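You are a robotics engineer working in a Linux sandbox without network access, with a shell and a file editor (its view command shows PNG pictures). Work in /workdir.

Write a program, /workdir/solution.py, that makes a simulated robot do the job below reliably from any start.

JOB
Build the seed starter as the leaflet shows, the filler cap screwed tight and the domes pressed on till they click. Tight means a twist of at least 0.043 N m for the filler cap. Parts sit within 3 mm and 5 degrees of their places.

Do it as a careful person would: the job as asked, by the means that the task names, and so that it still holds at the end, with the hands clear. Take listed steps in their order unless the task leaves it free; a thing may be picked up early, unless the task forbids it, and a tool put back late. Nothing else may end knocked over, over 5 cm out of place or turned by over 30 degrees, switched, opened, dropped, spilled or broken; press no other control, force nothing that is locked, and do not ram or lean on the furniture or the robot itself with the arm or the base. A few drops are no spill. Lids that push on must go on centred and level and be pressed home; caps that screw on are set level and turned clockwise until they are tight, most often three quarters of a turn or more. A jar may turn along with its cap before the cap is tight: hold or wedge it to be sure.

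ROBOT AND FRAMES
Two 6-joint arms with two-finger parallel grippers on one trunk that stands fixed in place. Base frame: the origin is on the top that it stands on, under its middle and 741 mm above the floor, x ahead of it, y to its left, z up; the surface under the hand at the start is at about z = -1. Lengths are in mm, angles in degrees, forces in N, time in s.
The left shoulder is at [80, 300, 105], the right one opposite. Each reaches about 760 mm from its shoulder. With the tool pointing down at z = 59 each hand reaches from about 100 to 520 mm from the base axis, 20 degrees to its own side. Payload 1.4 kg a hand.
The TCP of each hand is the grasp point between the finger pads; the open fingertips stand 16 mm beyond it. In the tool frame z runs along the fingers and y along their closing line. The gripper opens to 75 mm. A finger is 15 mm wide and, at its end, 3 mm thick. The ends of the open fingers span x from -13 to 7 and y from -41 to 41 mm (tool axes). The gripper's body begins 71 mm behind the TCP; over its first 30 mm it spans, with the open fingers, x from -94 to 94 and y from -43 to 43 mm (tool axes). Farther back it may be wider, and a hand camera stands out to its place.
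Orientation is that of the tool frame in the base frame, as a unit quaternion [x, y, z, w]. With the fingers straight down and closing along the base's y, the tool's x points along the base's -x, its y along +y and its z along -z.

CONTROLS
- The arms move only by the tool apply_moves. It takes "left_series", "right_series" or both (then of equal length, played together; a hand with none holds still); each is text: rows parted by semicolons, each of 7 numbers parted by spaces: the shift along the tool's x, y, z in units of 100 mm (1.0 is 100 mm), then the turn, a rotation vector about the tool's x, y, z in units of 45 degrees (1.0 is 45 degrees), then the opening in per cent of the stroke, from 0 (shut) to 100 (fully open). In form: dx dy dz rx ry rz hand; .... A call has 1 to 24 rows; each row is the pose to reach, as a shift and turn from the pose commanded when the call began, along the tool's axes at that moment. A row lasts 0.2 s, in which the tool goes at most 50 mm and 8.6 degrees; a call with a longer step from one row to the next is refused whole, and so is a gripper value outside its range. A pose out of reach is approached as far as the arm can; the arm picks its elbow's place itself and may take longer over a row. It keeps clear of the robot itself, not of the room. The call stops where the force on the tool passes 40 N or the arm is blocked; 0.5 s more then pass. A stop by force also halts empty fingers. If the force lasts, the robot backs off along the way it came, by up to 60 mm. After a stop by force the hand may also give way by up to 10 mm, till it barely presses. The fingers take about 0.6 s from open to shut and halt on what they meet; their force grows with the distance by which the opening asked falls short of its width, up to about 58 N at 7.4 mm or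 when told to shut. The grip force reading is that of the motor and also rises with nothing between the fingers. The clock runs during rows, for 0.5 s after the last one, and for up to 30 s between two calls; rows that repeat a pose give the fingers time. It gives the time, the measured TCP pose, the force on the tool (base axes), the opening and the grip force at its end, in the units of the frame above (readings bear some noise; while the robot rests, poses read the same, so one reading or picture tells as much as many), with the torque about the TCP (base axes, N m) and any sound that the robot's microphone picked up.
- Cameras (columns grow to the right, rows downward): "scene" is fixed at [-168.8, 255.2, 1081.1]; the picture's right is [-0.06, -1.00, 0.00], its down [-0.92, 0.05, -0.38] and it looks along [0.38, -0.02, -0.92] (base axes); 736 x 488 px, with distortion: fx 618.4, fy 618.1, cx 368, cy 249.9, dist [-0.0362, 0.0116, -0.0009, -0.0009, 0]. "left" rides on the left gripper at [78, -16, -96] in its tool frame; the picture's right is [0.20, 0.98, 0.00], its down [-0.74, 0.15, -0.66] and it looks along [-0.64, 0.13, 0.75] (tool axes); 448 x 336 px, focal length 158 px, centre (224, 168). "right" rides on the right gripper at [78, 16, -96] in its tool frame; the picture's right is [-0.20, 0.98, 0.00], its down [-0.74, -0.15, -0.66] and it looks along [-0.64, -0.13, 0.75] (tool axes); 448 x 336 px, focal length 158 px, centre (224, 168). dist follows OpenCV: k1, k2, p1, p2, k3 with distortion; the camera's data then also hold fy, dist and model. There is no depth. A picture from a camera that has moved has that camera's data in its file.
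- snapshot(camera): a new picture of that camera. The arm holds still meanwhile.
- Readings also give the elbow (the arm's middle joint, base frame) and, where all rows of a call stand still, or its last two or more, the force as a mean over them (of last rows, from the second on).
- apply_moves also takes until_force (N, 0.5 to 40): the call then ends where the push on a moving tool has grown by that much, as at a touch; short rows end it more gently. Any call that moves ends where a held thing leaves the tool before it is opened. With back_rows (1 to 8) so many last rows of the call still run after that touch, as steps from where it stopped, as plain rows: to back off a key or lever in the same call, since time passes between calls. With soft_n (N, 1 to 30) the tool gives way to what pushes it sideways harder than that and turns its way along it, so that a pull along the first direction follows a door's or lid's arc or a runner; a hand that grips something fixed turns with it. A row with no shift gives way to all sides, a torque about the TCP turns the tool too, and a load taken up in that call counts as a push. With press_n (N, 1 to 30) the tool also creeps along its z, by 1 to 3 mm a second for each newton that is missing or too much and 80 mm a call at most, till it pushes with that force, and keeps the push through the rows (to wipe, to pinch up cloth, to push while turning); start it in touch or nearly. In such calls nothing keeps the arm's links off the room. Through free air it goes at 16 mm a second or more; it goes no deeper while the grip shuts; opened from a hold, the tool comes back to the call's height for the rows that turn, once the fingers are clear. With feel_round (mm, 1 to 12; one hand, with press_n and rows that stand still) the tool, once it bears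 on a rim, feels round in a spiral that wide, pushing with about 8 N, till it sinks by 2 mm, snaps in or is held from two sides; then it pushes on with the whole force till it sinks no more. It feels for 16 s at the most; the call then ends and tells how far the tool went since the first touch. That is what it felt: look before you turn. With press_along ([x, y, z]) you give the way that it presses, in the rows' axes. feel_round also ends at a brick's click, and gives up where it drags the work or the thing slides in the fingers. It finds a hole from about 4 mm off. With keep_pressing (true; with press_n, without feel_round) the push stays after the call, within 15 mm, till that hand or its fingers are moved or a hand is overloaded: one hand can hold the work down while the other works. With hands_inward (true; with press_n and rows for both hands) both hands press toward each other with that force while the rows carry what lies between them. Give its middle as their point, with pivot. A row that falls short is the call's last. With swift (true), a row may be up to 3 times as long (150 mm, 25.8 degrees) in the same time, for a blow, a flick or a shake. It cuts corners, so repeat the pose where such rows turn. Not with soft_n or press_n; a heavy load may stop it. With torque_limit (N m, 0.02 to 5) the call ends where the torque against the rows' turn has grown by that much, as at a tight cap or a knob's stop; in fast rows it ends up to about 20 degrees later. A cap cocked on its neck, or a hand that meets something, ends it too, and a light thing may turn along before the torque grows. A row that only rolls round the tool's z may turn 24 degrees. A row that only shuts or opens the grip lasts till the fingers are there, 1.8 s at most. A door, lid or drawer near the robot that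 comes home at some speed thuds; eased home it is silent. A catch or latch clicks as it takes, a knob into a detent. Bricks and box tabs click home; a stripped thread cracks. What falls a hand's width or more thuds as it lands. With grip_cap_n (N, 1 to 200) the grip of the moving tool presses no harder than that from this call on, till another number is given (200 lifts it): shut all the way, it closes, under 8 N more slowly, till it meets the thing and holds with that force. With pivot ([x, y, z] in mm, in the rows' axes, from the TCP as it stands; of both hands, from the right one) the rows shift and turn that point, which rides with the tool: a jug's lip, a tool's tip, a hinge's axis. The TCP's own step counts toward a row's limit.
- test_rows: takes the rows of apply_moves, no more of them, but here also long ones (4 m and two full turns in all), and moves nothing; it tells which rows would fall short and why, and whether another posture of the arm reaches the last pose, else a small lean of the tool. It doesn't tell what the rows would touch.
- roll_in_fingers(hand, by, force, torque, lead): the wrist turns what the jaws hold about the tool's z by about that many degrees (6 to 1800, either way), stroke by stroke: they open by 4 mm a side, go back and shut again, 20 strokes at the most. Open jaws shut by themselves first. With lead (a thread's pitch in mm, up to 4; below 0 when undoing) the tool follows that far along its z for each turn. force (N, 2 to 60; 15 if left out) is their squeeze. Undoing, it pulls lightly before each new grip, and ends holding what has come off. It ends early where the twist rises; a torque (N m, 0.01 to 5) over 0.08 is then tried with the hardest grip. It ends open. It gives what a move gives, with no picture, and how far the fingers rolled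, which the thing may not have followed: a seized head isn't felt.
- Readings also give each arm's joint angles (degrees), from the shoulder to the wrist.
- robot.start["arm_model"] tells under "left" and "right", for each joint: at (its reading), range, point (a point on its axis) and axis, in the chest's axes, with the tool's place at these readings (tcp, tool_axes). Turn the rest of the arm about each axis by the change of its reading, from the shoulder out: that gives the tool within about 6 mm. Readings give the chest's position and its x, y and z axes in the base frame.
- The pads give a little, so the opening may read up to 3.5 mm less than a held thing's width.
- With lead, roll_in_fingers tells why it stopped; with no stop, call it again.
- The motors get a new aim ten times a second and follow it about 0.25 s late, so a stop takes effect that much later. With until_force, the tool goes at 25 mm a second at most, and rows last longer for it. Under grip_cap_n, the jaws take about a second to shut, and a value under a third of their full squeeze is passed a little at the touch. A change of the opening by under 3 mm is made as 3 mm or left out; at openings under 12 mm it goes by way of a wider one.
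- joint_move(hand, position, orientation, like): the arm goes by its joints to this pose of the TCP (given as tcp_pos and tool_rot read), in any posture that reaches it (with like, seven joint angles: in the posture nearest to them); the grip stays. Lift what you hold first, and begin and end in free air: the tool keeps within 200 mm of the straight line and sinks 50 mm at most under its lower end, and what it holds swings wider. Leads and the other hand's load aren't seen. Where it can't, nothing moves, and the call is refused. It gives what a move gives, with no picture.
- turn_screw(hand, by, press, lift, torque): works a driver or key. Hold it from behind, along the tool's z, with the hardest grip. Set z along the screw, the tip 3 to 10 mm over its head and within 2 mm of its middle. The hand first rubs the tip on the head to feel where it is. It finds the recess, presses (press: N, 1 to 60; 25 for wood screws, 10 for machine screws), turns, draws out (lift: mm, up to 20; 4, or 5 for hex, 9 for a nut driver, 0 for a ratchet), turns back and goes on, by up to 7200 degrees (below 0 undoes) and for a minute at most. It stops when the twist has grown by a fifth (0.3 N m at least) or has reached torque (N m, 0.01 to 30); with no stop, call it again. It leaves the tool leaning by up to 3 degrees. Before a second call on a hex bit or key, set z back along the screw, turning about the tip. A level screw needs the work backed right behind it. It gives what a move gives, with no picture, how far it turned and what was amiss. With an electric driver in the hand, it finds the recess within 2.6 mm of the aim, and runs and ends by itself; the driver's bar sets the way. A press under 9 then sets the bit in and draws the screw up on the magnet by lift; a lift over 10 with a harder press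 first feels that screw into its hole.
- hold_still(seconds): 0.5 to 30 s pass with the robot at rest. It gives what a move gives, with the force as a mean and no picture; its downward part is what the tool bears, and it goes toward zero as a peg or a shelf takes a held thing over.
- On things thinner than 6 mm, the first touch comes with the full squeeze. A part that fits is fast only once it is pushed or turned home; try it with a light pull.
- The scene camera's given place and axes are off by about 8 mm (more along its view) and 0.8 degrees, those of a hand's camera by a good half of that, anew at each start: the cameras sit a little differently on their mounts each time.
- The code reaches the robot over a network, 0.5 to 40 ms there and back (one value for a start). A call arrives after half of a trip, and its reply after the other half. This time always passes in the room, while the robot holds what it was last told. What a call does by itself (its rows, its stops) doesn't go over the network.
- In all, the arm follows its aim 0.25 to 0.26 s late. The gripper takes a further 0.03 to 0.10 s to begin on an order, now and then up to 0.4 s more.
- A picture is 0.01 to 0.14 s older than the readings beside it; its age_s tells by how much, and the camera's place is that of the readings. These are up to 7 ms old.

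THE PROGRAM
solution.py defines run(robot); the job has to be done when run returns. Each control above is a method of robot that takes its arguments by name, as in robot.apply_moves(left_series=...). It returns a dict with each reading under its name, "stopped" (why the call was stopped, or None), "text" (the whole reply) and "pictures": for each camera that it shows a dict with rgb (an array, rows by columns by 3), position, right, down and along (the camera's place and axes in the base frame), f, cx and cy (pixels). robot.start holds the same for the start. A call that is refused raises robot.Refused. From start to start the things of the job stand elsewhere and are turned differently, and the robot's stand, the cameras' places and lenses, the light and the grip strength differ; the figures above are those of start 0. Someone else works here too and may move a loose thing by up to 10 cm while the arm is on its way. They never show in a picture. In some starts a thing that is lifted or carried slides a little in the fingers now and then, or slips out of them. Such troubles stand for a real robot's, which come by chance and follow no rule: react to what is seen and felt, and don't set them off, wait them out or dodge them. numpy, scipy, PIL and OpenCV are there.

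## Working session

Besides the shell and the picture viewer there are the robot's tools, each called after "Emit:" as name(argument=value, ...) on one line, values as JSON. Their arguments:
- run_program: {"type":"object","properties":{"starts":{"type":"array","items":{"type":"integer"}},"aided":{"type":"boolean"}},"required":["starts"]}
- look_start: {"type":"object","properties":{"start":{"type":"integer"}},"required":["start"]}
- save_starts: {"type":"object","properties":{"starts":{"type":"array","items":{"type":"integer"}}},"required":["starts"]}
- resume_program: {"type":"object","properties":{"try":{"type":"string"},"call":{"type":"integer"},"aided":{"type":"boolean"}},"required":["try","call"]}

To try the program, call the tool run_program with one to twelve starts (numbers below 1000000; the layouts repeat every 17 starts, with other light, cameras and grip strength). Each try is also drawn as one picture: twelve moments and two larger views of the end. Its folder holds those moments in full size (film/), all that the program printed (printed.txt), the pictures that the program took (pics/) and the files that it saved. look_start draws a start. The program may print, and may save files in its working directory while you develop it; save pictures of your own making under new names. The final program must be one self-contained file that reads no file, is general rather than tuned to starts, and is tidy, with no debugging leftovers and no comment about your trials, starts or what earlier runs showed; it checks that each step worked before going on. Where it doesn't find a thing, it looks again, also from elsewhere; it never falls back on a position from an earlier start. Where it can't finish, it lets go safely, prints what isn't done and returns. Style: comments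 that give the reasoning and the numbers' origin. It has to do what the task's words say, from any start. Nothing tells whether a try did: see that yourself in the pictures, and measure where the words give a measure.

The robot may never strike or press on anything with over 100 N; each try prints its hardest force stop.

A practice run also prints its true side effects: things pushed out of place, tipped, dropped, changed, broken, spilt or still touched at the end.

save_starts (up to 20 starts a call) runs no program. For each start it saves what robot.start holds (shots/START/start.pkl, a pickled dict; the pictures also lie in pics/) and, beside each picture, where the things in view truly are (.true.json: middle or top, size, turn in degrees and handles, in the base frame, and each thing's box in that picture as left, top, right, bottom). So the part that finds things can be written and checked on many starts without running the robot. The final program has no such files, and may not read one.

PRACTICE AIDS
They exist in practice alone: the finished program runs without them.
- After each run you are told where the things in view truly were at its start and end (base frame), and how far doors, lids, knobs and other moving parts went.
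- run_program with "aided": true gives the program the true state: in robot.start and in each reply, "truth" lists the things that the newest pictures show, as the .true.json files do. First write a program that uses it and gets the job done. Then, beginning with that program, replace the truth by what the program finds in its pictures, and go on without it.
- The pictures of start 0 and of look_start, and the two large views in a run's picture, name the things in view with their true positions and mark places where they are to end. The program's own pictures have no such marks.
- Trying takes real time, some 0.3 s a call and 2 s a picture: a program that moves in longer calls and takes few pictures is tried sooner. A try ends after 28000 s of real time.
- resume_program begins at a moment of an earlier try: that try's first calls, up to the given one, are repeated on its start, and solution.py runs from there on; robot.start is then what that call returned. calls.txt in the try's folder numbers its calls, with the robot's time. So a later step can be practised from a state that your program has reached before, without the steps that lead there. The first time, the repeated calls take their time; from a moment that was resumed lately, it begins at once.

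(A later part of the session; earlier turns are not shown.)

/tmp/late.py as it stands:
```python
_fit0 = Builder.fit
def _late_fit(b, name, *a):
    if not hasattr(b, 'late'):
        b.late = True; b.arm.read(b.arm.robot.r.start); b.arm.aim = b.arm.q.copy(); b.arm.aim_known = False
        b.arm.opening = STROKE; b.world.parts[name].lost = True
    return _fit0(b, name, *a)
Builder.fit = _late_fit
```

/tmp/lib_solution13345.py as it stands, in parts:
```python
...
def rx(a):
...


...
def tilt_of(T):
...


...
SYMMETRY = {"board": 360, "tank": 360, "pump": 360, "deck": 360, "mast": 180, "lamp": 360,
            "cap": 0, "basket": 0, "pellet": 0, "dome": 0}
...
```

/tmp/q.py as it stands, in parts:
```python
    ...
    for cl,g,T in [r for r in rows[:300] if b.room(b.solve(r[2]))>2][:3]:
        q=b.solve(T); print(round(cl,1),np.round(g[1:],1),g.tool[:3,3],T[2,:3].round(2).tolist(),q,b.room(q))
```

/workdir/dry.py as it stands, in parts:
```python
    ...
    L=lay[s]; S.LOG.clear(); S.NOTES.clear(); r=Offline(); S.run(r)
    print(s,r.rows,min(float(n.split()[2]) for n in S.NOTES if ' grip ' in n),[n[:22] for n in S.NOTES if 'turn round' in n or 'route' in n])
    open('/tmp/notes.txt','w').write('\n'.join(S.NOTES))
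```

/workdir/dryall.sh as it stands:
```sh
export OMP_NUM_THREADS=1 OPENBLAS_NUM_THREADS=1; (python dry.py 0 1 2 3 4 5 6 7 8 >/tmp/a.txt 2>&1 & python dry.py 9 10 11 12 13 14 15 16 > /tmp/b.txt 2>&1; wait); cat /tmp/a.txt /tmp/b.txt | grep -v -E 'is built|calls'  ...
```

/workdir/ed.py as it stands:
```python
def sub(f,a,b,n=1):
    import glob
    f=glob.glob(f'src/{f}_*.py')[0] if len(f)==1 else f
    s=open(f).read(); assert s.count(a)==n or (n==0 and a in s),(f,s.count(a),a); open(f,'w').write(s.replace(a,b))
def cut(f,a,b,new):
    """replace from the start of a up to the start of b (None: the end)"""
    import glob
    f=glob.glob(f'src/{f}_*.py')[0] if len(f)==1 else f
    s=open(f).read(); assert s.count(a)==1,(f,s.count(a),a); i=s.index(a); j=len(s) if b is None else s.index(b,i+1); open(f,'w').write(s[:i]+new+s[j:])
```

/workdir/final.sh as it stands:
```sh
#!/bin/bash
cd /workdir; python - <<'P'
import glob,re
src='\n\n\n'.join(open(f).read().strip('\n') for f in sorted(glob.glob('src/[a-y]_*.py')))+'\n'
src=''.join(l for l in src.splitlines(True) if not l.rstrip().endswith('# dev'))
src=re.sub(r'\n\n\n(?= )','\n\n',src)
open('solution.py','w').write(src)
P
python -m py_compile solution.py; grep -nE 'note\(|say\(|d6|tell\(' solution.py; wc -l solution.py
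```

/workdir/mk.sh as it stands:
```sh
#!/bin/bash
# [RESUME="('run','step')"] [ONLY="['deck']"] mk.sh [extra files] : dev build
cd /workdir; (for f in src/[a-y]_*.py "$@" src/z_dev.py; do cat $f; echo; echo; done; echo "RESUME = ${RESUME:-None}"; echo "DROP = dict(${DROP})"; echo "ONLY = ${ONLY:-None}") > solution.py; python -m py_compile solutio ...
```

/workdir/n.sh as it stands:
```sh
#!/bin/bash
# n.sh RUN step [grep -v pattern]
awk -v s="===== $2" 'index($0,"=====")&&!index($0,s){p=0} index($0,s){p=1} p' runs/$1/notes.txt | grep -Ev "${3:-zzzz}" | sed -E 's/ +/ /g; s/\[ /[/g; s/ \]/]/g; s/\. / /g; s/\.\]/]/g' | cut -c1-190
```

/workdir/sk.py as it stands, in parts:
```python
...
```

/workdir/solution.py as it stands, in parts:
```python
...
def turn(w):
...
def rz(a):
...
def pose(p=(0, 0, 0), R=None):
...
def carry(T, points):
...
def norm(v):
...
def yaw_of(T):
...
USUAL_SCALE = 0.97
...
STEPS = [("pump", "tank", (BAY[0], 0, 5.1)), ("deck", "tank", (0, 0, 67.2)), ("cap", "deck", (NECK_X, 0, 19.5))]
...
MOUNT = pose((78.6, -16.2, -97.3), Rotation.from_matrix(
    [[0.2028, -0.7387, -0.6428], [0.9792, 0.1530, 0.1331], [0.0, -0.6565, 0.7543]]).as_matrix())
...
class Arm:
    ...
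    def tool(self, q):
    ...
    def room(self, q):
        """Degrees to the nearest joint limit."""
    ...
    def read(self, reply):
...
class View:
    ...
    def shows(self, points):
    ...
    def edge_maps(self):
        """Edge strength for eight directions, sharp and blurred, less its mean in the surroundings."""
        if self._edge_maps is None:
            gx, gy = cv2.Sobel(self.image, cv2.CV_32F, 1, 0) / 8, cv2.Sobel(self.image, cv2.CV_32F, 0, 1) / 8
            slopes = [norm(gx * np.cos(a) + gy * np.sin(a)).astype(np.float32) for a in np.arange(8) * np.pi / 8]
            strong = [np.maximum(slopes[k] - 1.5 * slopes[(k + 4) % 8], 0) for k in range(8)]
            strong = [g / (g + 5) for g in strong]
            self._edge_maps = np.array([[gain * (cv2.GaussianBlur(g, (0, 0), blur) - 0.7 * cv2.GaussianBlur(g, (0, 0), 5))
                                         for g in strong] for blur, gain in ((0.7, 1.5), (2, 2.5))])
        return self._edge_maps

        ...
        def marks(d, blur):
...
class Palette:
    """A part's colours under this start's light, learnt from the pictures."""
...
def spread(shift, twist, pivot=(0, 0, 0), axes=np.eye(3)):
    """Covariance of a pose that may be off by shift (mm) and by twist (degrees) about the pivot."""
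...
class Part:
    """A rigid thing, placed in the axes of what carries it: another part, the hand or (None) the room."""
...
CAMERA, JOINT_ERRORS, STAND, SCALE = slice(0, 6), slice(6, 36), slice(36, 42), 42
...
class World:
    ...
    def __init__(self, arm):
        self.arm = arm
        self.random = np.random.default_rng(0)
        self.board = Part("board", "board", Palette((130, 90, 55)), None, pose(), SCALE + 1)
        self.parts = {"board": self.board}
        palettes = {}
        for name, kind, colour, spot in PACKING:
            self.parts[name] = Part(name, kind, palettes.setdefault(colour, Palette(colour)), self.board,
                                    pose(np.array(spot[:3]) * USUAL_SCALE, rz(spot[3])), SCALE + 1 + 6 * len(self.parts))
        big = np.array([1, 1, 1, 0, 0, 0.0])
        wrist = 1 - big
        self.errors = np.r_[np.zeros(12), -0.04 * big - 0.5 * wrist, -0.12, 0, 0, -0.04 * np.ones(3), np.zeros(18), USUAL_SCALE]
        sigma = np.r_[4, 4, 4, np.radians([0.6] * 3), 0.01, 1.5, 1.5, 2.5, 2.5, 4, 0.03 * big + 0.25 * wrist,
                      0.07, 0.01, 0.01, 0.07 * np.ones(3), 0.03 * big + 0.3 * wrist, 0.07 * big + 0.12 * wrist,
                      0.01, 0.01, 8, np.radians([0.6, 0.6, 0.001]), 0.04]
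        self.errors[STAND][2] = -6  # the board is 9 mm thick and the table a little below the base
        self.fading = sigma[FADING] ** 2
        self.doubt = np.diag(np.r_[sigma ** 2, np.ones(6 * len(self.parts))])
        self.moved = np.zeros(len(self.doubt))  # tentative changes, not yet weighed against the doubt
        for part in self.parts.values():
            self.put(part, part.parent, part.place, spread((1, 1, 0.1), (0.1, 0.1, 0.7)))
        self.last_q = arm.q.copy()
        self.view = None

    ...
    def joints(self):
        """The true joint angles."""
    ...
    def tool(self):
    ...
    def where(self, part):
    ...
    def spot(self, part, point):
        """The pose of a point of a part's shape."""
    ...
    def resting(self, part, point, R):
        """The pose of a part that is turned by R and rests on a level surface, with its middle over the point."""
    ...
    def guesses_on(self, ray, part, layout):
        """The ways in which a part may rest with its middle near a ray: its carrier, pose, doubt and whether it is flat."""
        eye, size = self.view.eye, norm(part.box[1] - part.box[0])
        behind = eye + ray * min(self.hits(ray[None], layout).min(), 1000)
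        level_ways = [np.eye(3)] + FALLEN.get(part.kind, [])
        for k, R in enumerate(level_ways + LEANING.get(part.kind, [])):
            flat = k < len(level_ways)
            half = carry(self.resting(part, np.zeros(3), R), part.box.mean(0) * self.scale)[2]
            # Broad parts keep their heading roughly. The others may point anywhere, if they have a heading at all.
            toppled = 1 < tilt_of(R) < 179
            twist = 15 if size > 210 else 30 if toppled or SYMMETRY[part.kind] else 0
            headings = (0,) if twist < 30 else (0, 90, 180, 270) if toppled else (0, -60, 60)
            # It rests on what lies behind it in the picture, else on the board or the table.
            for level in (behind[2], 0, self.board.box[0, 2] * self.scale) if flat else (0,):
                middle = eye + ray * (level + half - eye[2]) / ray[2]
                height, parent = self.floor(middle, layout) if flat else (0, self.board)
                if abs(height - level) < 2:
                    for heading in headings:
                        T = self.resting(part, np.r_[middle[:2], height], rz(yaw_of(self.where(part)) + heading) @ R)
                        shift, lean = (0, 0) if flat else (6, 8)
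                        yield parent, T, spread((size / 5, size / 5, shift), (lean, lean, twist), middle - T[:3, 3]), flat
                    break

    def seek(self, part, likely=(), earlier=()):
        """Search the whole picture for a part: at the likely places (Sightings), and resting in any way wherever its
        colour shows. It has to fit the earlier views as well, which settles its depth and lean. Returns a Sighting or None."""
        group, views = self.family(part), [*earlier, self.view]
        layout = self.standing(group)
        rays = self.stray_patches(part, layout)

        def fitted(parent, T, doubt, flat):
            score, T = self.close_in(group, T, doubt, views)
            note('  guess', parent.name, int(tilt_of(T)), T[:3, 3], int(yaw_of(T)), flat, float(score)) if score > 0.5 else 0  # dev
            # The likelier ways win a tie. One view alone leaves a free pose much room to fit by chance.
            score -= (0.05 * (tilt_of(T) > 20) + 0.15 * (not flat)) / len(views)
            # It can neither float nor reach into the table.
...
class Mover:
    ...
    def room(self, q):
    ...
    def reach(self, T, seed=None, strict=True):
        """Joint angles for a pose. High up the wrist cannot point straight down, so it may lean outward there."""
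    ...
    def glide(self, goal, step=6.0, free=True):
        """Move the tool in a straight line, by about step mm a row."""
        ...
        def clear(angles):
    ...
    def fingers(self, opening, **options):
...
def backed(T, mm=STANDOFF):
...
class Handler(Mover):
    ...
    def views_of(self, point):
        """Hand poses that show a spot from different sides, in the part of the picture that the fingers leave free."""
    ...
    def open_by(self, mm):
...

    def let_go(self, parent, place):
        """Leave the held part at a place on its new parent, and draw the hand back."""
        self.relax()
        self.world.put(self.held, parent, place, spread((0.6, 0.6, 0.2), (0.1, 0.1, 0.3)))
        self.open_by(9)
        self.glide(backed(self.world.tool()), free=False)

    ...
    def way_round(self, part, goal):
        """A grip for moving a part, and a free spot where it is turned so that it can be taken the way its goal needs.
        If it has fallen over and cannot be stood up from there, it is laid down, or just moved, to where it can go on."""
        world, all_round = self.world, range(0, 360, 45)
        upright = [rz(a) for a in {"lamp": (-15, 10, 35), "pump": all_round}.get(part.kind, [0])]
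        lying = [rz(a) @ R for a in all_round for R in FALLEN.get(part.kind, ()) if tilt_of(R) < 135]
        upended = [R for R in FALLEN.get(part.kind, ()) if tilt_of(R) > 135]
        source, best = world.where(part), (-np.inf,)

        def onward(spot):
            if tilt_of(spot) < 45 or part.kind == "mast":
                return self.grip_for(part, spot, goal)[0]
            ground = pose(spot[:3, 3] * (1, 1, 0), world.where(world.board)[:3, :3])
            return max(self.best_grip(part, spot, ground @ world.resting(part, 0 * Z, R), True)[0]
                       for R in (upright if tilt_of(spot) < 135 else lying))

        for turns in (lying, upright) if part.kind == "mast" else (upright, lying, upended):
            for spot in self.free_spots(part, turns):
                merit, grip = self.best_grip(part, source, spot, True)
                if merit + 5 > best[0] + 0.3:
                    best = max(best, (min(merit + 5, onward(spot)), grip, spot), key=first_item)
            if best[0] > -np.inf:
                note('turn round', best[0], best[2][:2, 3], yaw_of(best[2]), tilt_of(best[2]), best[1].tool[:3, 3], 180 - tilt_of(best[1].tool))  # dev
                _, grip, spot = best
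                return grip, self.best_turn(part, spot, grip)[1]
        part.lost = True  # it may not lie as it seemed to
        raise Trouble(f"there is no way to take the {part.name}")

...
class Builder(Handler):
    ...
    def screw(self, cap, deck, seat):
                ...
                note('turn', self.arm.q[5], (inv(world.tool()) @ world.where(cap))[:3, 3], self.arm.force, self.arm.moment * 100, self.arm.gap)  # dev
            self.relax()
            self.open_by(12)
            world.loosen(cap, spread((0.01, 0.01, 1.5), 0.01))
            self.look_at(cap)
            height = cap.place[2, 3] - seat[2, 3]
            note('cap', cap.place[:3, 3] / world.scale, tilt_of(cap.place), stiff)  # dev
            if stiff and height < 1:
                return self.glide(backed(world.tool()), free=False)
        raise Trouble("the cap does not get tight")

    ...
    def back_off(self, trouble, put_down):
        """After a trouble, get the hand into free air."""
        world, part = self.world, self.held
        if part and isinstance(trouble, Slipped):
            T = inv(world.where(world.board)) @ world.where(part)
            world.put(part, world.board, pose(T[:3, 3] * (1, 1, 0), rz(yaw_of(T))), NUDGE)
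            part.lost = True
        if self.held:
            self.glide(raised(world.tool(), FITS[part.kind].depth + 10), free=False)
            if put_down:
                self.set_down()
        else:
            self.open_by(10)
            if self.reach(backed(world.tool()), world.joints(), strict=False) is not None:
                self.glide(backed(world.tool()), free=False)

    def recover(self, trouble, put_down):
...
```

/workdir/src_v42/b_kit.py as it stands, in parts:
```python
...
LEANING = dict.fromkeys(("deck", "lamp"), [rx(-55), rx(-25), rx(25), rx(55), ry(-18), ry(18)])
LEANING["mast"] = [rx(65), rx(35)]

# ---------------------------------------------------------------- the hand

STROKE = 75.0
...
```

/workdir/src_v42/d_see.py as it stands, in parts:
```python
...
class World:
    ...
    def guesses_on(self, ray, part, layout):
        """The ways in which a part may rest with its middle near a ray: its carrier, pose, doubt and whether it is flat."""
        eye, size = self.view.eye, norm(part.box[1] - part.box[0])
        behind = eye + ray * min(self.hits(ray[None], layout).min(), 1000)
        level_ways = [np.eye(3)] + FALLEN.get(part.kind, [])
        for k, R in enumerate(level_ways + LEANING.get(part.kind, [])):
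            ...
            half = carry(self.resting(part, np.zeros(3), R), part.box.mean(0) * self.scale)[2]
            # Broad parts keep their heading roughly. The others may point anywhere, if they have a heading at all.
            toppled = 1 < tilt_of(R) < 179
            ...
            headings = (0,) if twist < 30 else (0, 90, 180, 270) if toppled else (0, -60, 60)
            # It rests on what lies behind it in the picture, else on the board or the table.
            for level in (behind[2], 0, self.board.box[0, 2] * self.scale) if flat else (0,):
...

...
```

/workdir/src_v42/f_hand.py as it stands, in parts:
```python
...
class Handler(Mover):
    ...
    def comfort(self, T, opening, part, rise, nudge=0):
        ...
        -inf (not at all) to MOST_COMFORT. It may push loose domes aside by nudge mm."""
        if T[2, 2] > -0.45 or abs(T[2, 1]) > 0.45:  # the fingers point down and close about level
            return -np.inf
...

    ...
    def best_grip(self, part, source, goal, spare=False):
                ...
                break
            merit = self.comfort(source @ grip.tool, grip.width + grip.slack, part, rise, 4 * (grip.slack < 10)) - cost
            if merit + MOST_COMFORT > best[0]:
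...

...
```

```bash
cd /workdir && cat > /tmp/e.py <<'E'
from ed import *
cut('d','            # Broad parts keep their heading roughly.','            # It rests on what lies behind','''            # Broad parts keep their heading roughly when they lean; what has toppled may point anywhere.
            toppled = size < 210 and 1 < tilt_of(R) < 179
            headings = (0, 90, 180, 270) if toppled else HEADINGS.get(part.kind, [0]) if flat else [0]
            twist = 30 if len(headings) > 1 else 15 if SYMMETRY[part.kind] else 0
''')
sub('b','''LEANING["mast"] = [rx(65), rx(35)]
''','''LEANING["mast"] = [rx(65), rx(35)]
# The turns by which a part that has landed upright is sought. Half round, the pump and the mast look the same.
HEADINGS = {"pump": (0, -60, 60), "mast": (0, -60, 60), "lamp": range(0, 360, 60)}
''')
sub('f','abs(T[2, 1]) > 0.45:  # the fingers point down and close about level','abs(T[2, 1]) > 0.55:  # the fingers point down and close roughly level')
sub('f','4 * (grip.slack < 10)','8 * (grip.slack < 10)')
E
PYTHONPATH=. python /tmp/e.py && ./mk.sh && export OMP_NUM_THREADS=1 OPENBLAS_NUM_THREADS=1; (timeout 570 python sk2.py stuck/043* > /tmp/a.txt 2>&1 &  timeout 570 python sk2.py stuck/039_start38_pump.z stuck/038_start37_pe*  > /tmp/b.txt 2>&1; wait); cat /tmp/a.txt /tmp/b.txt | sed 's/np.float64//'; grep '===== lamp' runs/043_start45/notes.txt | head -2;  grep '===== pellet 3' runs/043_start40/notes.txt | head -2;  grep '===== yellow' runs/043_start42/notes.txt | head -2; RESUME="('043_start42','yellow basket')" ONLY="['yellow basket']" ./mk.sh /tmp/late.py
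```

```text
== 043_start40_pellet3.z [290.   27.1  12.1] [-0.1  1.   0.1]
   ((24.325594719511983), 4, -5) [-12.8  -1.8   7.8] hand tilt 32 -> 32 [ 36.   8. 125.  17.  95.  40.] [-55. -23. 150.  22.  95.  35.] part 86 51 s 17236 128 MB
   ((26.47747425239189), 14, 0) [-6.8  0.  45.4] hand tilt 28 -> 58 [-66.  37.  91.  78.  81.  21.] [-64. -21. 158. -15.  87.  -4.] part 0 15 s 4879 128 MB
  direct
== 043_start42_yellowbasket.z [130.3 -74.   19.8] [-0.5 -0.8  0.3]
   there is no way to take the yellow basket 9
== 043_start45_dome3.z [70.4 84.1 14.8] [ 0. -0. -1.]
   there is no way to take the dome 3 22
== 043_start48_dome3.z [64.9 98.7 15.8] [ 0.  -0.3 -0.9]
   there is no way to take the dome 3 19
== 039_start38_pump.z [-56.   28.6  19.7] [-0.9  0.4  0. ]
   there is no way to take the pump 1
== 038_start37_pellet2.z [138.4 -22.   13.9] [ 0.1 -1.   0.2]
   there is no way to take the pellet 2 14
[635] ===== lamp call 635
[667] ===== lamp call 667
[378] ===== pellet 3 call 378
[391] ===== pellet 3 call 391
[227] ===== yellow basket call 227
[240] ===== yellow basket call 240
```

Emit:
resume_program(try="043_start42", call=240, aided=true)

```text
start 42: the program ran to its end; ended at 533 s after 49 calls; force stops 0; side effects: none; picture: runs/044_start42/film.png
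truly, at the start (base frame, mm): mini pump middle [210.0, 519.0, 35.0], turned -94.0 degrees; pod deck middle [207.0, 332.0, 19.0], turned -94.0 degrees; yellow pod basket middle [181.0, 152.0, 32.0], turned -94.0 degrees; peat pellet middle [274.0, 144.0, 32.0], turned -94.0 degrees; purple pod basket middle [176.0, 87.0, 32.0], turned -94.0 degrees; peat pellet middle [269.0, 80.0, 32.0], turned -94.0 degrees; orange pod basket middle [171.0, 22.0, 32.0], turned -94.0 degrees; peat pellet middle [264.0, 15.0, 32.0], turned -94.0 degrees; lamp mast middle [405.0, 503.0, 102.0], turned -94.0 degrees; lamp head middle [315.0, 602.0, 17.0], turned 176.0 degrees; filler cap middle [298.0, 512.0, 11.0], turned -94.0 degrees; pod dome middle [367.0, 137.0, 19.0], turned -94.0 degrees; pod dome middle [362.0, 73.0, 19.0], turned -94.0 degrees; pod dome middle [357.0, 8.0, 19.0], turned -94.0 degrees; planter tank middle [358.0, 320.0, 40.0], turned -94.0 degrees; guest tray leaflet middle [520.0, -245.0, 127.0], turned -94.0 degrees
truly, at the end (base frame, mm): mini pump middle [340.0, 235.0, 41.0], turned -94.0 degrees; pod deck middle [347.0, 321.0, 86.0], turned -95.0 degrees; yellow pod basket middle [355.0, 407.0, 70.0], turned 70.0 degrees; peat pellet middle [274.0, 144.0, 32.0], turned -94.0 degrees; purple pod basket middle [176.0, 87.0, 32.0], turned -94.0 degrees; peat pellet middle [269.0, 80.0, 32.0], turned -94.0 degrees; orange pod basket middle [171.0, 22.0, 32.0], turned -94.0 degrees; peat pellet middle [264.0, 15.0, 32.0], turned -94.0 degrees; lamp mast middle [405.0, 503.0, 102.0], turned -94.0 degrees; lamp head middle [315.0, 602.0, 17.0], turned 176.0 degrees; filler cap middle [339.0, 228.0, 97.0], turned -63.0 degrees; pod dome middle [367.0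, 137.0, 19.0], turned -94.0 degrees; pod dome middle [362.0, 73.0, 19.0], turned -94.0 degrees; pod dome middle [357.0, 8.0, 19.0], turned -94.0 degrees; guest tray leaflet middle [520.0, -245.0, 127.0], turned -94.0 degrees; linen napkin middle [273.0, -196.0, 11.0], its own corners [[296.0, -184.0, -5.0], [305.0, -282.0, -3.0], [326.0, -278.0, 15.0], [296.0, -65.0, -5.0]], 28% lying open
The seed starter is built.
49 calls 13 pics 170 s cpu 20
```

```bash
cd /workdir && ./n.sh 044_start42 'yellow basket' 'guess|settle|at tank|at deck' | cut -c1-150 | sed -n '2,8p'; ./mk.sh; export OMP_NUM_THREADS=1 OPENBLAS_NUM_THREADS=1; sed -i "s/q,b.room(q))/q,round(b.room(q)),round(b.spares_foot(S.backed(T))),b.solve(S.backed(T),q),b.comfort(T,g.width+g.slack,p,15))/" /tmp/q.py; PYTHONPATH=.:$PYTHONPATH python /tmp/q.py stuck/043_start42*
```

```text
[3] look#1 0.77
[3] sighted 0 board [269.8 199.7 19.4] 71 -122 True
[5] look#2 0.80
[5] sighted 1 board [269.8 198.8 19.4] 72 -125 True
[5] turn round 21.24 [202.4 421.6] -94.12 0.04 [-9.9 5.7 49.4] 62.00
[8] look#3 0.76 | err [6.1 0.3 0.8] true 264 199 23 tilt 73 yaw -121
[8] at yellow basket 145.22 0.82 0.96
stuck/043_start42_yellowbasket.z [130.3 -74.   19.8] [-0.52, -0.8, 0.31]
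2.7 [49.1  4.   0. ] [-8.1  4.7 52.3] [-0.35, 0.48, -0.81] [ 47.6 -25.9 150.6  30.1 115.2 -11.7] 12 -23 [ 53.8 -31.9 145.3  44.1 117.8  -5.3] -inf
2.6 [49.1  4.   0. ] [-9.1  5.3 50.9] [-0.24, 0.48, -0.85] [ 47.9 -16.5 143.5  36.7 116.7  -7.5] 22 -9 [ 53.4 -21.  138.   49.4 118.1  -1.5] -inf
2.0 [49.1 14.   0. ] [-8.1  4.7 52.3] [-0.35, 0.48, -0.81] [ 47.6 -25.9 150.6  30.1 115.2 -11.7] 12 -23 [ 53.8 -31.9 145.3  44.1 117.8  -5.3] -inf
```

```bash
cd /workdir && rm -rf src_v44 && cp -r src src_v44 && RESUME="('043_start45','lamp')" ONLY="['lamp']" ./mk.sh /tmp/late.py && tail -3 solution.py
```

```text
RESUME = ('043_start45','lamp')
DROP = dict()
ONLY = ['lamp']
```

Emit:
resume_program(try="043_start45", call=667, aided=true)

```text
start 45: the program ran to its end; ended at 1730 s after 52 calls; force stops 0; side effects: none; picture: runs/045_start45/film.png
truly, at the start (base frame, mm): mini pump middle [166.0, 590.0, 35.0], turned -84.0 degrees; pod deck middle [198.0, 406.0, 19.0], turned -84.0 degrees; yellow pod basket middle [206.0, 225.0, 32.0], turned -84.0 degrees; peat pellet middle [298.0, 235.0, 32.0], turned -84.0 degrees; peat pellet middle [305.0, 171.0, 32.0], turned -84.0 degrees; orange pod basket middle [220.0, 97.0, 32.0], turned -84.0 degrees; lamp mast middle [361.0, 611.0, 101.0], turned -84.0 degrees; lamp head middle [254.0, 691.0, 17.0], turned -174.0 degrees; filler cap middle [254.0, 599.0, 11.0], turned -84.0 degrees; pod dome middle [391.0, 245.0, 19.0], turned -84.0 degrees; pod dome middle [397.0, 181.0, 19.0], turned -84.0 degrees; pod dome middle [404.0, 116.0, 19.0], turned -84.0 degrees; planter tank middle [348.0, 422.0, 40.0], turned -84.0 degrees; potting board middle [284.0, 415.0, 20.0], turned -84.0 degrees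; linen napkin middle [360.0, -101.0, 11.0], its own corners [[380.0, -84.0, -5.0], [407.0, -179.0, -2.0], [427.0, -172.0, 16.0], [359.0, 33.0, -5.0]], 28% lying open; seed starter leaflet middle [542.0, 523.0, 127.0], turned -86.0 degrees
truly, at the end (base frame, mm): pod deck middle [337.0, 420.0, 86.0], turned -84.0 degrees; yellow pod basket middle [327.0, 506.0, 70.0], turned -129.0 degrees; peat pellet middle [328.0, 505.0, 75.0], turned -25.0 degrees; purple pod basket middle [333.0, 445.0, 70.0], turned 37.0 degrees; lamp mast middle [401.0, 428.0, 131.0], turned -84.0 degrees; lamp head middle [362.0, 424.0, 217.0], turned -84.0 degrees; pod dome middle [327.0, 506.0, 106.0], turned 82.0 degrees; pod dome middle [333.0, 445.0, 106.0], turned 69.0 degrees; pod dome middle [426.0, 361.0, 19.0], turned -113.0 degrees; linen napkin middle [360.0, -101.0, 11.0], its own corners [[380.0, -84.0, -5.0], [407.0, -179.0, -2.0], [427.0, -172.0, 16.0], [359.0, 33.0, -5.0]], 28% lying open; guest tray leaflet middle [610.0, -103.0, 127.0], turned -84.0 degrees; planter tank middle [349.0, 422.0, 40.0], turned -84.0 degrees; potting board middle [284.0, 415.0, 20.0], turned -84.0 degrees; blue shorts middle [150.0, 1000.0, 21.0], its own corners (two of the hem, then the upper outer ends) [[71.0, 1019.0, -4.0], [246.0, 1046.0, -4.0], [140.0, 994.0, 16.0], [127.0, 1022.0, 23.0]], the middle of its top edge [75.0, 1032.0, 19.0], 21% lying open; seed starter leaflet middle [543.0, 523.0, 127.0], turned -86.0 degrees
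The seed starter is built.
52 calls 12 pics 143 s cpu 21
```

```bash
cd /workdir && cat > /tmp/e.py <<'E'
from ed import *
sub('f','''    def let_go(self, parent, place):''','''    def draw_back(self):
        """Draw the hand back along its fingers. Where the arm cannot, the next move's route lifts it clear."""
        away = backed(self.world.tool())
        if self.reach(away, self.world.joints(), strict=False) is not None:
            self.glide(away, free=False)

    def let_go(self, parent, place):''')
sub('f','''        self.open_by(9)
        self.glide(backed(self.world.tool()), free=False)''','''        self.open_by(9)
        self.draw_back()''')
sub('g','''            if self.reach(backed(world.tool()), world.joints(), strict=False) is not None:
                self.glide(backed(world.tool()), free=False)
''','''            self.draw_back()
''')
sub('g','return self.glide(backed(world.tool()), free=False)','return self.draw_back()')
E
PYTHONPATH=. python /tmp/e.py && ./final.sh && awk 'length>120 {print FILENAME": "FNR": "length": "$0}' solution.py; python -m pyflakes solution.py 2>&1 | head; python - <<'E'
import ast,re
s=open('/workdir/solution.py').read(); t=ast.parse(s)
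names=set()
for n in ast.walk(t):
    if isinstance(n,(ast.FunctionDef,ast.ClassDef)): names.add(n.name)
    if isinstance(n,ast.Name) and isinstance(n.ctx,ast.Store): names.add(n.id)
    if isinstance(n,ast.Attribute) and isinstance(n.ctx,ast.Store): names.add(n.attr)
    if isinstance(n,ast.alias): names.add(n.asname or n.name)
print([n for n in names if len(re.findall(r'\b'+n+r'\b',s))<2])
for f in ast.walk(t):
    if isinstance(f,ast.FunctionDef):
        st={n.id for n in ast.walk(f) if isinstance(n,ast.Name) and isinstance(n.ctx,ast.Store)}|{a.arg for a in f.args.args}
        ld={n.id for n in ast.walk(f) if isinstance(n,ast.Name) and isinstance(n.ctx,ast.Load)}
        if st-ld-{'_'}: print(f.name,st-ld-{'_'})
E
```

```text
2071 solution.py
solution.py: 618: 122:             self._edge_maps = np.array([[gain * (cv2.GaussianBlur(g, (0, 0), blur) - 0.7 * cv2.GaussianBlur(g, (0, 0), 5))
solution.py: 741: 121:                                     pose(np.array(spot[:3]) * USUAL_SCALE, rz(spot[3])), SCALE + 1 + 6 * len(self.parts))
solution.py: 744: 128:         self.errors = np.r_[np.zeros(12), -0.04 * big - 0.5 * wrist, -0.12, 0, 0, -0.04 * np.ones(3), np.zeros(18), USUAL_SCALE]
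solution.py: 1140: 124:         """Make the part a map of its own, with the known parts struck from its colour. Returns rays to its best patches."""
solution.py: 1169: 124:         """The ways in which a part may rest with its middle near a ray: its carrier, pose, doubt and whether it is flat."""
solution.py: 1188: 122:                         yield parent, T, spread((size / 5, size / 5, shift), (lean, lean, twist), middle - T[:3, 3]), flat
solution.py: 1193: 127:         colour shows. It has to fit the earlier views as well, which settles its depth and lean. Returns a Sighting or None."""
solution.py: 1207: 121:         found = [fitted(parent, self.where(parent) @ place, spread((4, 4, 0), (0, 0, 4)) if flat else spread(4, 4), flat)
solution.py: 1586: 123:         likely += [Sighting(world.parts[parent], pose(np.array(seat) * world.scale), False) for name, parent, seat in STEPS
solution.py: 1618: 124:                 outlooks[:0] = sorted(self.views_of(marks[0]), key=lambda T: -norm(carry(T, MOUNT[:3, 3]) - eyes).min())[:2]
solution.py: 1632: 124:         if part.seen and witness.edge_match < 0.65 and part.parent is world.board and part.kind in ("tank", "deck", "lamp"):
solution.py: 1720: 122:         If it has fallen over and cannot be stood up from there, it is laid down, or just moved, to where it can go on."""
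solution.py: 1746: 121:         """Have a part in the hand in such a way that it can be brought to the goal. Returns the goal's handiest turn."""
python3.13: No module named pyflakes
[]
```

```bash
cd /workdir && cat > /tmp/e.py <<'E'
from ed import *
cut('d','            self._edge_maps = np.array([[gain','        return self._edge_maps','''            blurred = {blur: np.array([cv2.GaussianBlur(g, (0, 0), blur) for g in strong]) for blur in (0.7, 2, 5)}
            self._edge_maps = np.array([1.5 * (blurred[0.7] - 0.7 * blurred[5]), 2.5 * (blurred[2] - 0.7 * blurred[5])])
''')
cut('d','            self.parts[name] = Part(name, kind, palettes','        self.errors[STAND][2] = -6','''            palette = palettes.setdefault(colour, Palette(colour))
            place = pose(np.array(spot[:3]) * USUAL_SCALE, rz(spot[3]))
            self.parts[name] = Part(name, kind, palette, self.board, place, SCALE + 1 + 6 * len(self.parts))
        # The usual flex and play, and the spreads of all errors, come from calibrating the arm against its camera.
        big = np.array([1, 1, 1, 0, 0, 0.0])
        wrist = 1 - big
        flex, play = -0.04 * big - 0.5 * wrist, (-0.12, 0, 0, -0.04, -0.04, -0.04)
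        self.errors = np.r_[np.zeros(12), flex, play, np.zeros(18), USUAL_SCALE]
        sigma = np.r_[4, 4, 4, np.radians([0.6] * 3), 0.01, 1.5, 1.5, 2.5, 2.5, 4, 0.03 * big + 0.25 * wrist,
                      0.07, 0.01, 0.01, 0.07 * np.ones(3), 0.03 * big + 0.3 * wrist, 0.07 * big + 0.12 * wrist,
                      0.01, 0.01, 8, np.radians([0.6, 0.6, 0.001]), 0.04]
''')
sub('d','''"""Make the part a map of its own, with the known parts struck from its colour. Returns rays to its best patches."""''','''"""Give the part a map of its colour with the known parts struck out. Returns rays to its best patches."""''')
sub('d','''"""The ways in which a part may rest with its middle near a ray: its carrier, pose, doubt and whether it is flat."""''','''"""The ways in which a part may rest with its middle near a ray: carrier, pose, doubt and whether flat."""''')
sub('d','''                if abs(height - level) < 2:
                    for heading in headings:
                        T = self.resting(part, np.r_[middle[:2], height], rz(yaw_of(self.where(part)) + heading) @ R)
                        shift, lean = (0, 0) if flat else (6, 8)
                        yield parent, T, spread((size / 5, size / 5, shift), (lean, lean, twist), middle - T[:3, 3]), flat
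''','''                if abs(height - level) < 2:
                    for heading in headings:
                        T = self.resting(part, np.r_[middle[:2], height], rz(yaw_of(self.where(part)) + heading) @ R)
                        doubt = spread((size / 5, size / 5, shift), (lean, lean, twist), middle - T[:3, 3])
                        yield parent, T, doubt, flat
''')
sub('d','''            # It rests on what lies behind it''','''            shift, lean = (0, 0) if flat else (6, 8)
            # It rests on what lies behind it''')
cut('d','        """Search the whole picture for a part','        group, views = self.family','''        """Search the whole picture for a part: at the likely places (Sightings), and resting in
        any way wherever its colour shows. It has to fit the earlier views as well, which
        settles its depth and lean. Returns a Sighting or None."""
''')
sub('d','''        found = [fitted(parent, self.where(parent) @ place, spread((4, 4, 0), (0, 0, 4)) if flat else spread(4, 4), flat)
                 for parent, place, flat in likely]
''','''        leeway = {True: spread((4, 4, 0), (0, 0, 4)), False: spread(4, 4)}
        found = [fitted(parent, self.where(parent) @ place, leeway[flat], flat) for parent, place, flat in likely]
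''')
sub('f','''pose(np.array(seat) * world.scale), False) for name, parent, seat in STEPS
                   if world''','''pose(np.array(seat) * world.scale), False)
                   for name, parent, seat in STEPS if world''')
sub('f','''                outlooks[:0] = sorted(self.views_of(marks[0]), key=lambda T: -norm(carry(T, MOUNT[:3, 3]) - eyes).min())[:2]
''','''                sides = self.views_of(marks[0])
                outlooks[:0] = sorted(sides, key=lambda T: -norm(carry(T, MOUNT[:3, 3]) - eyes).min())[:2]
''')
sub('f','''        if part.seen and witness.edge_match < 0.65 and part.parent is world.board and part.kind in ("tank", "deck", "lamp"):
''','''        long_and_loose = part.kind in ("tank", "deck", "lamp") and part.parent is world.board
        if long_and_loose and part.seen and witness.edge_match < 0.65:
''')
cut('f','        """A grip for moving a part, and a free spot','        world, all_round','''        """A grip for moving a part, and a free spot where it is turned so that it can be taken
        the way its goal needs. If it has fallen over and cannot be stood up from where it is,
        it is first laid down, or just moved, to where there is more room."""
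''')
sub('f','''"""Have a part in the hand in such a way that it can be brought to the goal. Returns the goal's handiest turn."""''','''"""Have a part in the hand so that it can be brought to the goal. Returns the goal's handiest turn."""''')
E
PYTHONPATH=. python /tmp/e.py && ./mk.sh && export OMP_NUM_THREADS=1 OPENBLAS_NUM_THREADS=1 && python ev.py eps/025_start41.z eps/027_start46.z | cut -c1-120 && bash dryall.sh && ./final.sh && awk 'length>120' solution.py; grep -nE 'truth|start [0-9]|trial|earlier run|open\(|pickle' solution.py; rm -rf src_v46; cp -r src src_v46; cp solution.py src_v46/final.txt
```

```text
== eps/025_start41.z deck
18 L e  1.6 tilt   0/  0 F 1.27 [1.36]  |   0s
19 L e  1.8 tilt   0/  0 F 1.24 [1.34]  |  e  1.5 tilt   0/  0 F 1.25 [1.36, 1.33] 7s
20   e  2.2 tilt   0/  0 F 1.09 [1.18]  |  e  1.8 tilt   0/  0 F 1.17 [1.33, 1.33, 1.17] 10s
21   e  1.9 tilt   0/  0 F 1.04 [1.14]  |  e  2.0 tilt   0/  0 F 1.11 [1.32, 1.18, 1.13] 10s
== eps/027_start46.z orange basket
58 L e  3.0 tilt   0/  0 F 1.20 [1.2]  |   0s
59 L e  2.7 tilt   0/  0 F 1.20 [1.2]  |  e  2.9 tilt   0/  0 F 1.19 [1.19, 1.19] 4s
60   None  |  None 2s
61   None  |   0s
62   e  3.0 tilt   0/  0 F 1.17 [1.17]  |   0s
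Traceback (most recent call last):
  File "/workdir/dry.py", line 42, in <module>
    print(s,r.rows,min(float(n.split()[2]) for n in S.NOTES if  grip  in n),[n[:22] for n in S.NOTES if tr in n or route in n])
                   ~~~^^^^^^^^^^^^^^^^^^^^^^^^^^^^^^^^^^^^^^^^^^^^^^^^^^^^^^^
  File "/workdir/dry.py", line 42, in <genexpr>
    print(s,r.rows,min(float(n.split()[2]) for n in S.NOTES if  grip  in n),[n[:22] for n in S.NOTES if tr in n or route in n])
                       ~~~~~^^^^^^^^^^^^^^
ValueError: could not convert string to float: [-47.3
Traceback (most recent call last):
  File "/workdir/dry.py", line 42, in <module>
    print(s,r.rows,min(float(n.split()[2]) for n in S.NOTES if  grip  in n),[n[:22] for n in S.NOTES if tr in n or route in n])
                   ~~~^^^^^^^^^^^^^^^^^^^^^^^^^^^^^^^^^^^^^^^^^^^^^^^^^^^^^^^
  File "/workdir/dry.py", line 42, in <genexpr>
    print(s,r.rows,min(float(n.split()[2]) for n in S.NOTES if  grip  in n),[n[:22] for n in S.NOTES if tr in n or route in n])
                       ~~~~~^^^^^^^^^^^^^^
ValueError: could not convert string to float: [-50.4
2079 solution.py
```

```bash
cd /workdir && sed -i "s/min(float(n.split()\[2\]) for n in S.NOTES if ' grip ' in n),//" dry.py && ./mk.sh && bash dryall.sh; ./final.sh; cmp solution.py src_v46/final.txt; ls runs/035_start53 runs/035_start53/film | head -40; ls runs/035_start53/pics | head -6; cat chk.py
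```

```text
0 1962 [[170] tr 41.02, [185] by None]
1 2041 [[175] tr 40.35, [186] by None]
2 2042 [[176] tr 40.85]
3 2035 [[174] tr 40.63]
4 1997 [[173] tr 41.19]
5 2009 [[27] by None, [178] tr 40.76]
6 1972 [[173] tr 40.88, [188] by None]
7 2047 [[179] tr 40.87]
8 2018 [[177] tr 41.06, [192] by None]
9 2054 [[21] tr 41.09 , [26] by None, [182] tr 40.89]
10 2064 [[21] tr 41.05 , [26] by None, [184] tr 40.86]
11 2036 [[176] tr 40.81]
12 2015 [[174] tr 40.59]
13 2013 [[174] tr 40.84]
14 2031 [[179] tr 40.97, [195] by None]
15 1999 [[174] tr 41.05]
16 2036 [[175] tr 40.92]
2079 solution.py
runs/035_start53:
calls.txt
film
film.png
log.pkl
notes.txt
pics
printed.txt
solution.py
state.pkl

runs/035_start53/film:
00_0s.png
01_40s.png
02_68s.png
03_110s.png
04_138s.png
05_202s.png
06_250s.png
07_345s.png
08_429s.png
09_595s.png
10_699s.png
11_783s.png
000_left.json
000_left.png
000_right.json
000_right.png
000_scene.json
000_scene.png
"""true end state of aided runs against the seats, in the tank's axes"""
import pickle,glob,sys,numpy as np
from dev import lib
S=lib()
for d in sorted(sum([glob.glob(f'runs/{p}*') for p in sys.argv[1:]],[])):
    s,L=pickle.load(open(d+'/log.pkl','rb')); last={}
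    for x in L:
        for t in (x['o'].get('truth') or []) if x['name']=='snapshot' else []:
            if 'centre' in t and t['name'].split()[-1] in('tank','pump','deck','cap','basket','pellet','dome','mast','head'):
                last[t['name'],t['name'].split()[-1] in('pellet','dome') and (round(t['centre'][1]/20),round(t['centre'][2]/40))]=t; last[t['name']]=t
                last.setdefault('all',[]).append(t)
    tank=last['planter tank']; k=tank['size'][0]/250; yaw=S.yaw_of([x for x in L if 'poses' in x][-1]['poses']['tank'])
    R=S.rz(tank['yaw']); T=S.pose(np.r_[tank['centre'][:2],tank['foot_top_z'][0]]-R@(0,11.6*k,0),R)
    seat={'tank':np.zeros(3)}; o=[]
    for n,p,sp in S.STEPS:
        seat[n]=seat[p]+sp; kind=[q[1] for q in S.PACKING if q[0]==n][0]; P=S.Part(n,kind,None,None,None,0)
        want=S.carry(T,(seat[n]+P.box.mean(0)*(1,1,0)+P.box[1]*(0,0,1))*k); key={'lamp':'head'}.get(kind,kind)
        c=[t for t in last['all'] if t['name'].endswith(key) and (kind!='basket' or t['name'][:4]==n[:4]) and (kind not in('pellet','dome') or S.norm(np.r_[t['centre'][:2],t['foot_top_z'][1]]-want)<28)][-1]
        e=(np.r_[c['centre'][:2],c['foot_top_z'][1]]-want)@R
        o.append(f"{n[:3]}{n[-1] if n[-1].isdigit() else ''} {e[0]:.0f},{e[1]:.0f},{e[2]:.0f}".replace('-0','0')+(f"/{c['tilt']}" if c['tilt'] else '')+(f"y{S.wrap(c['yaw']-tank['yaw'],180):.0f}" if S.SYMMETRY[kind] and abs(S.wrap(c['yaw']-tank['yaw'],180))>1 else ''))
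    print(d[5:],*o)
```

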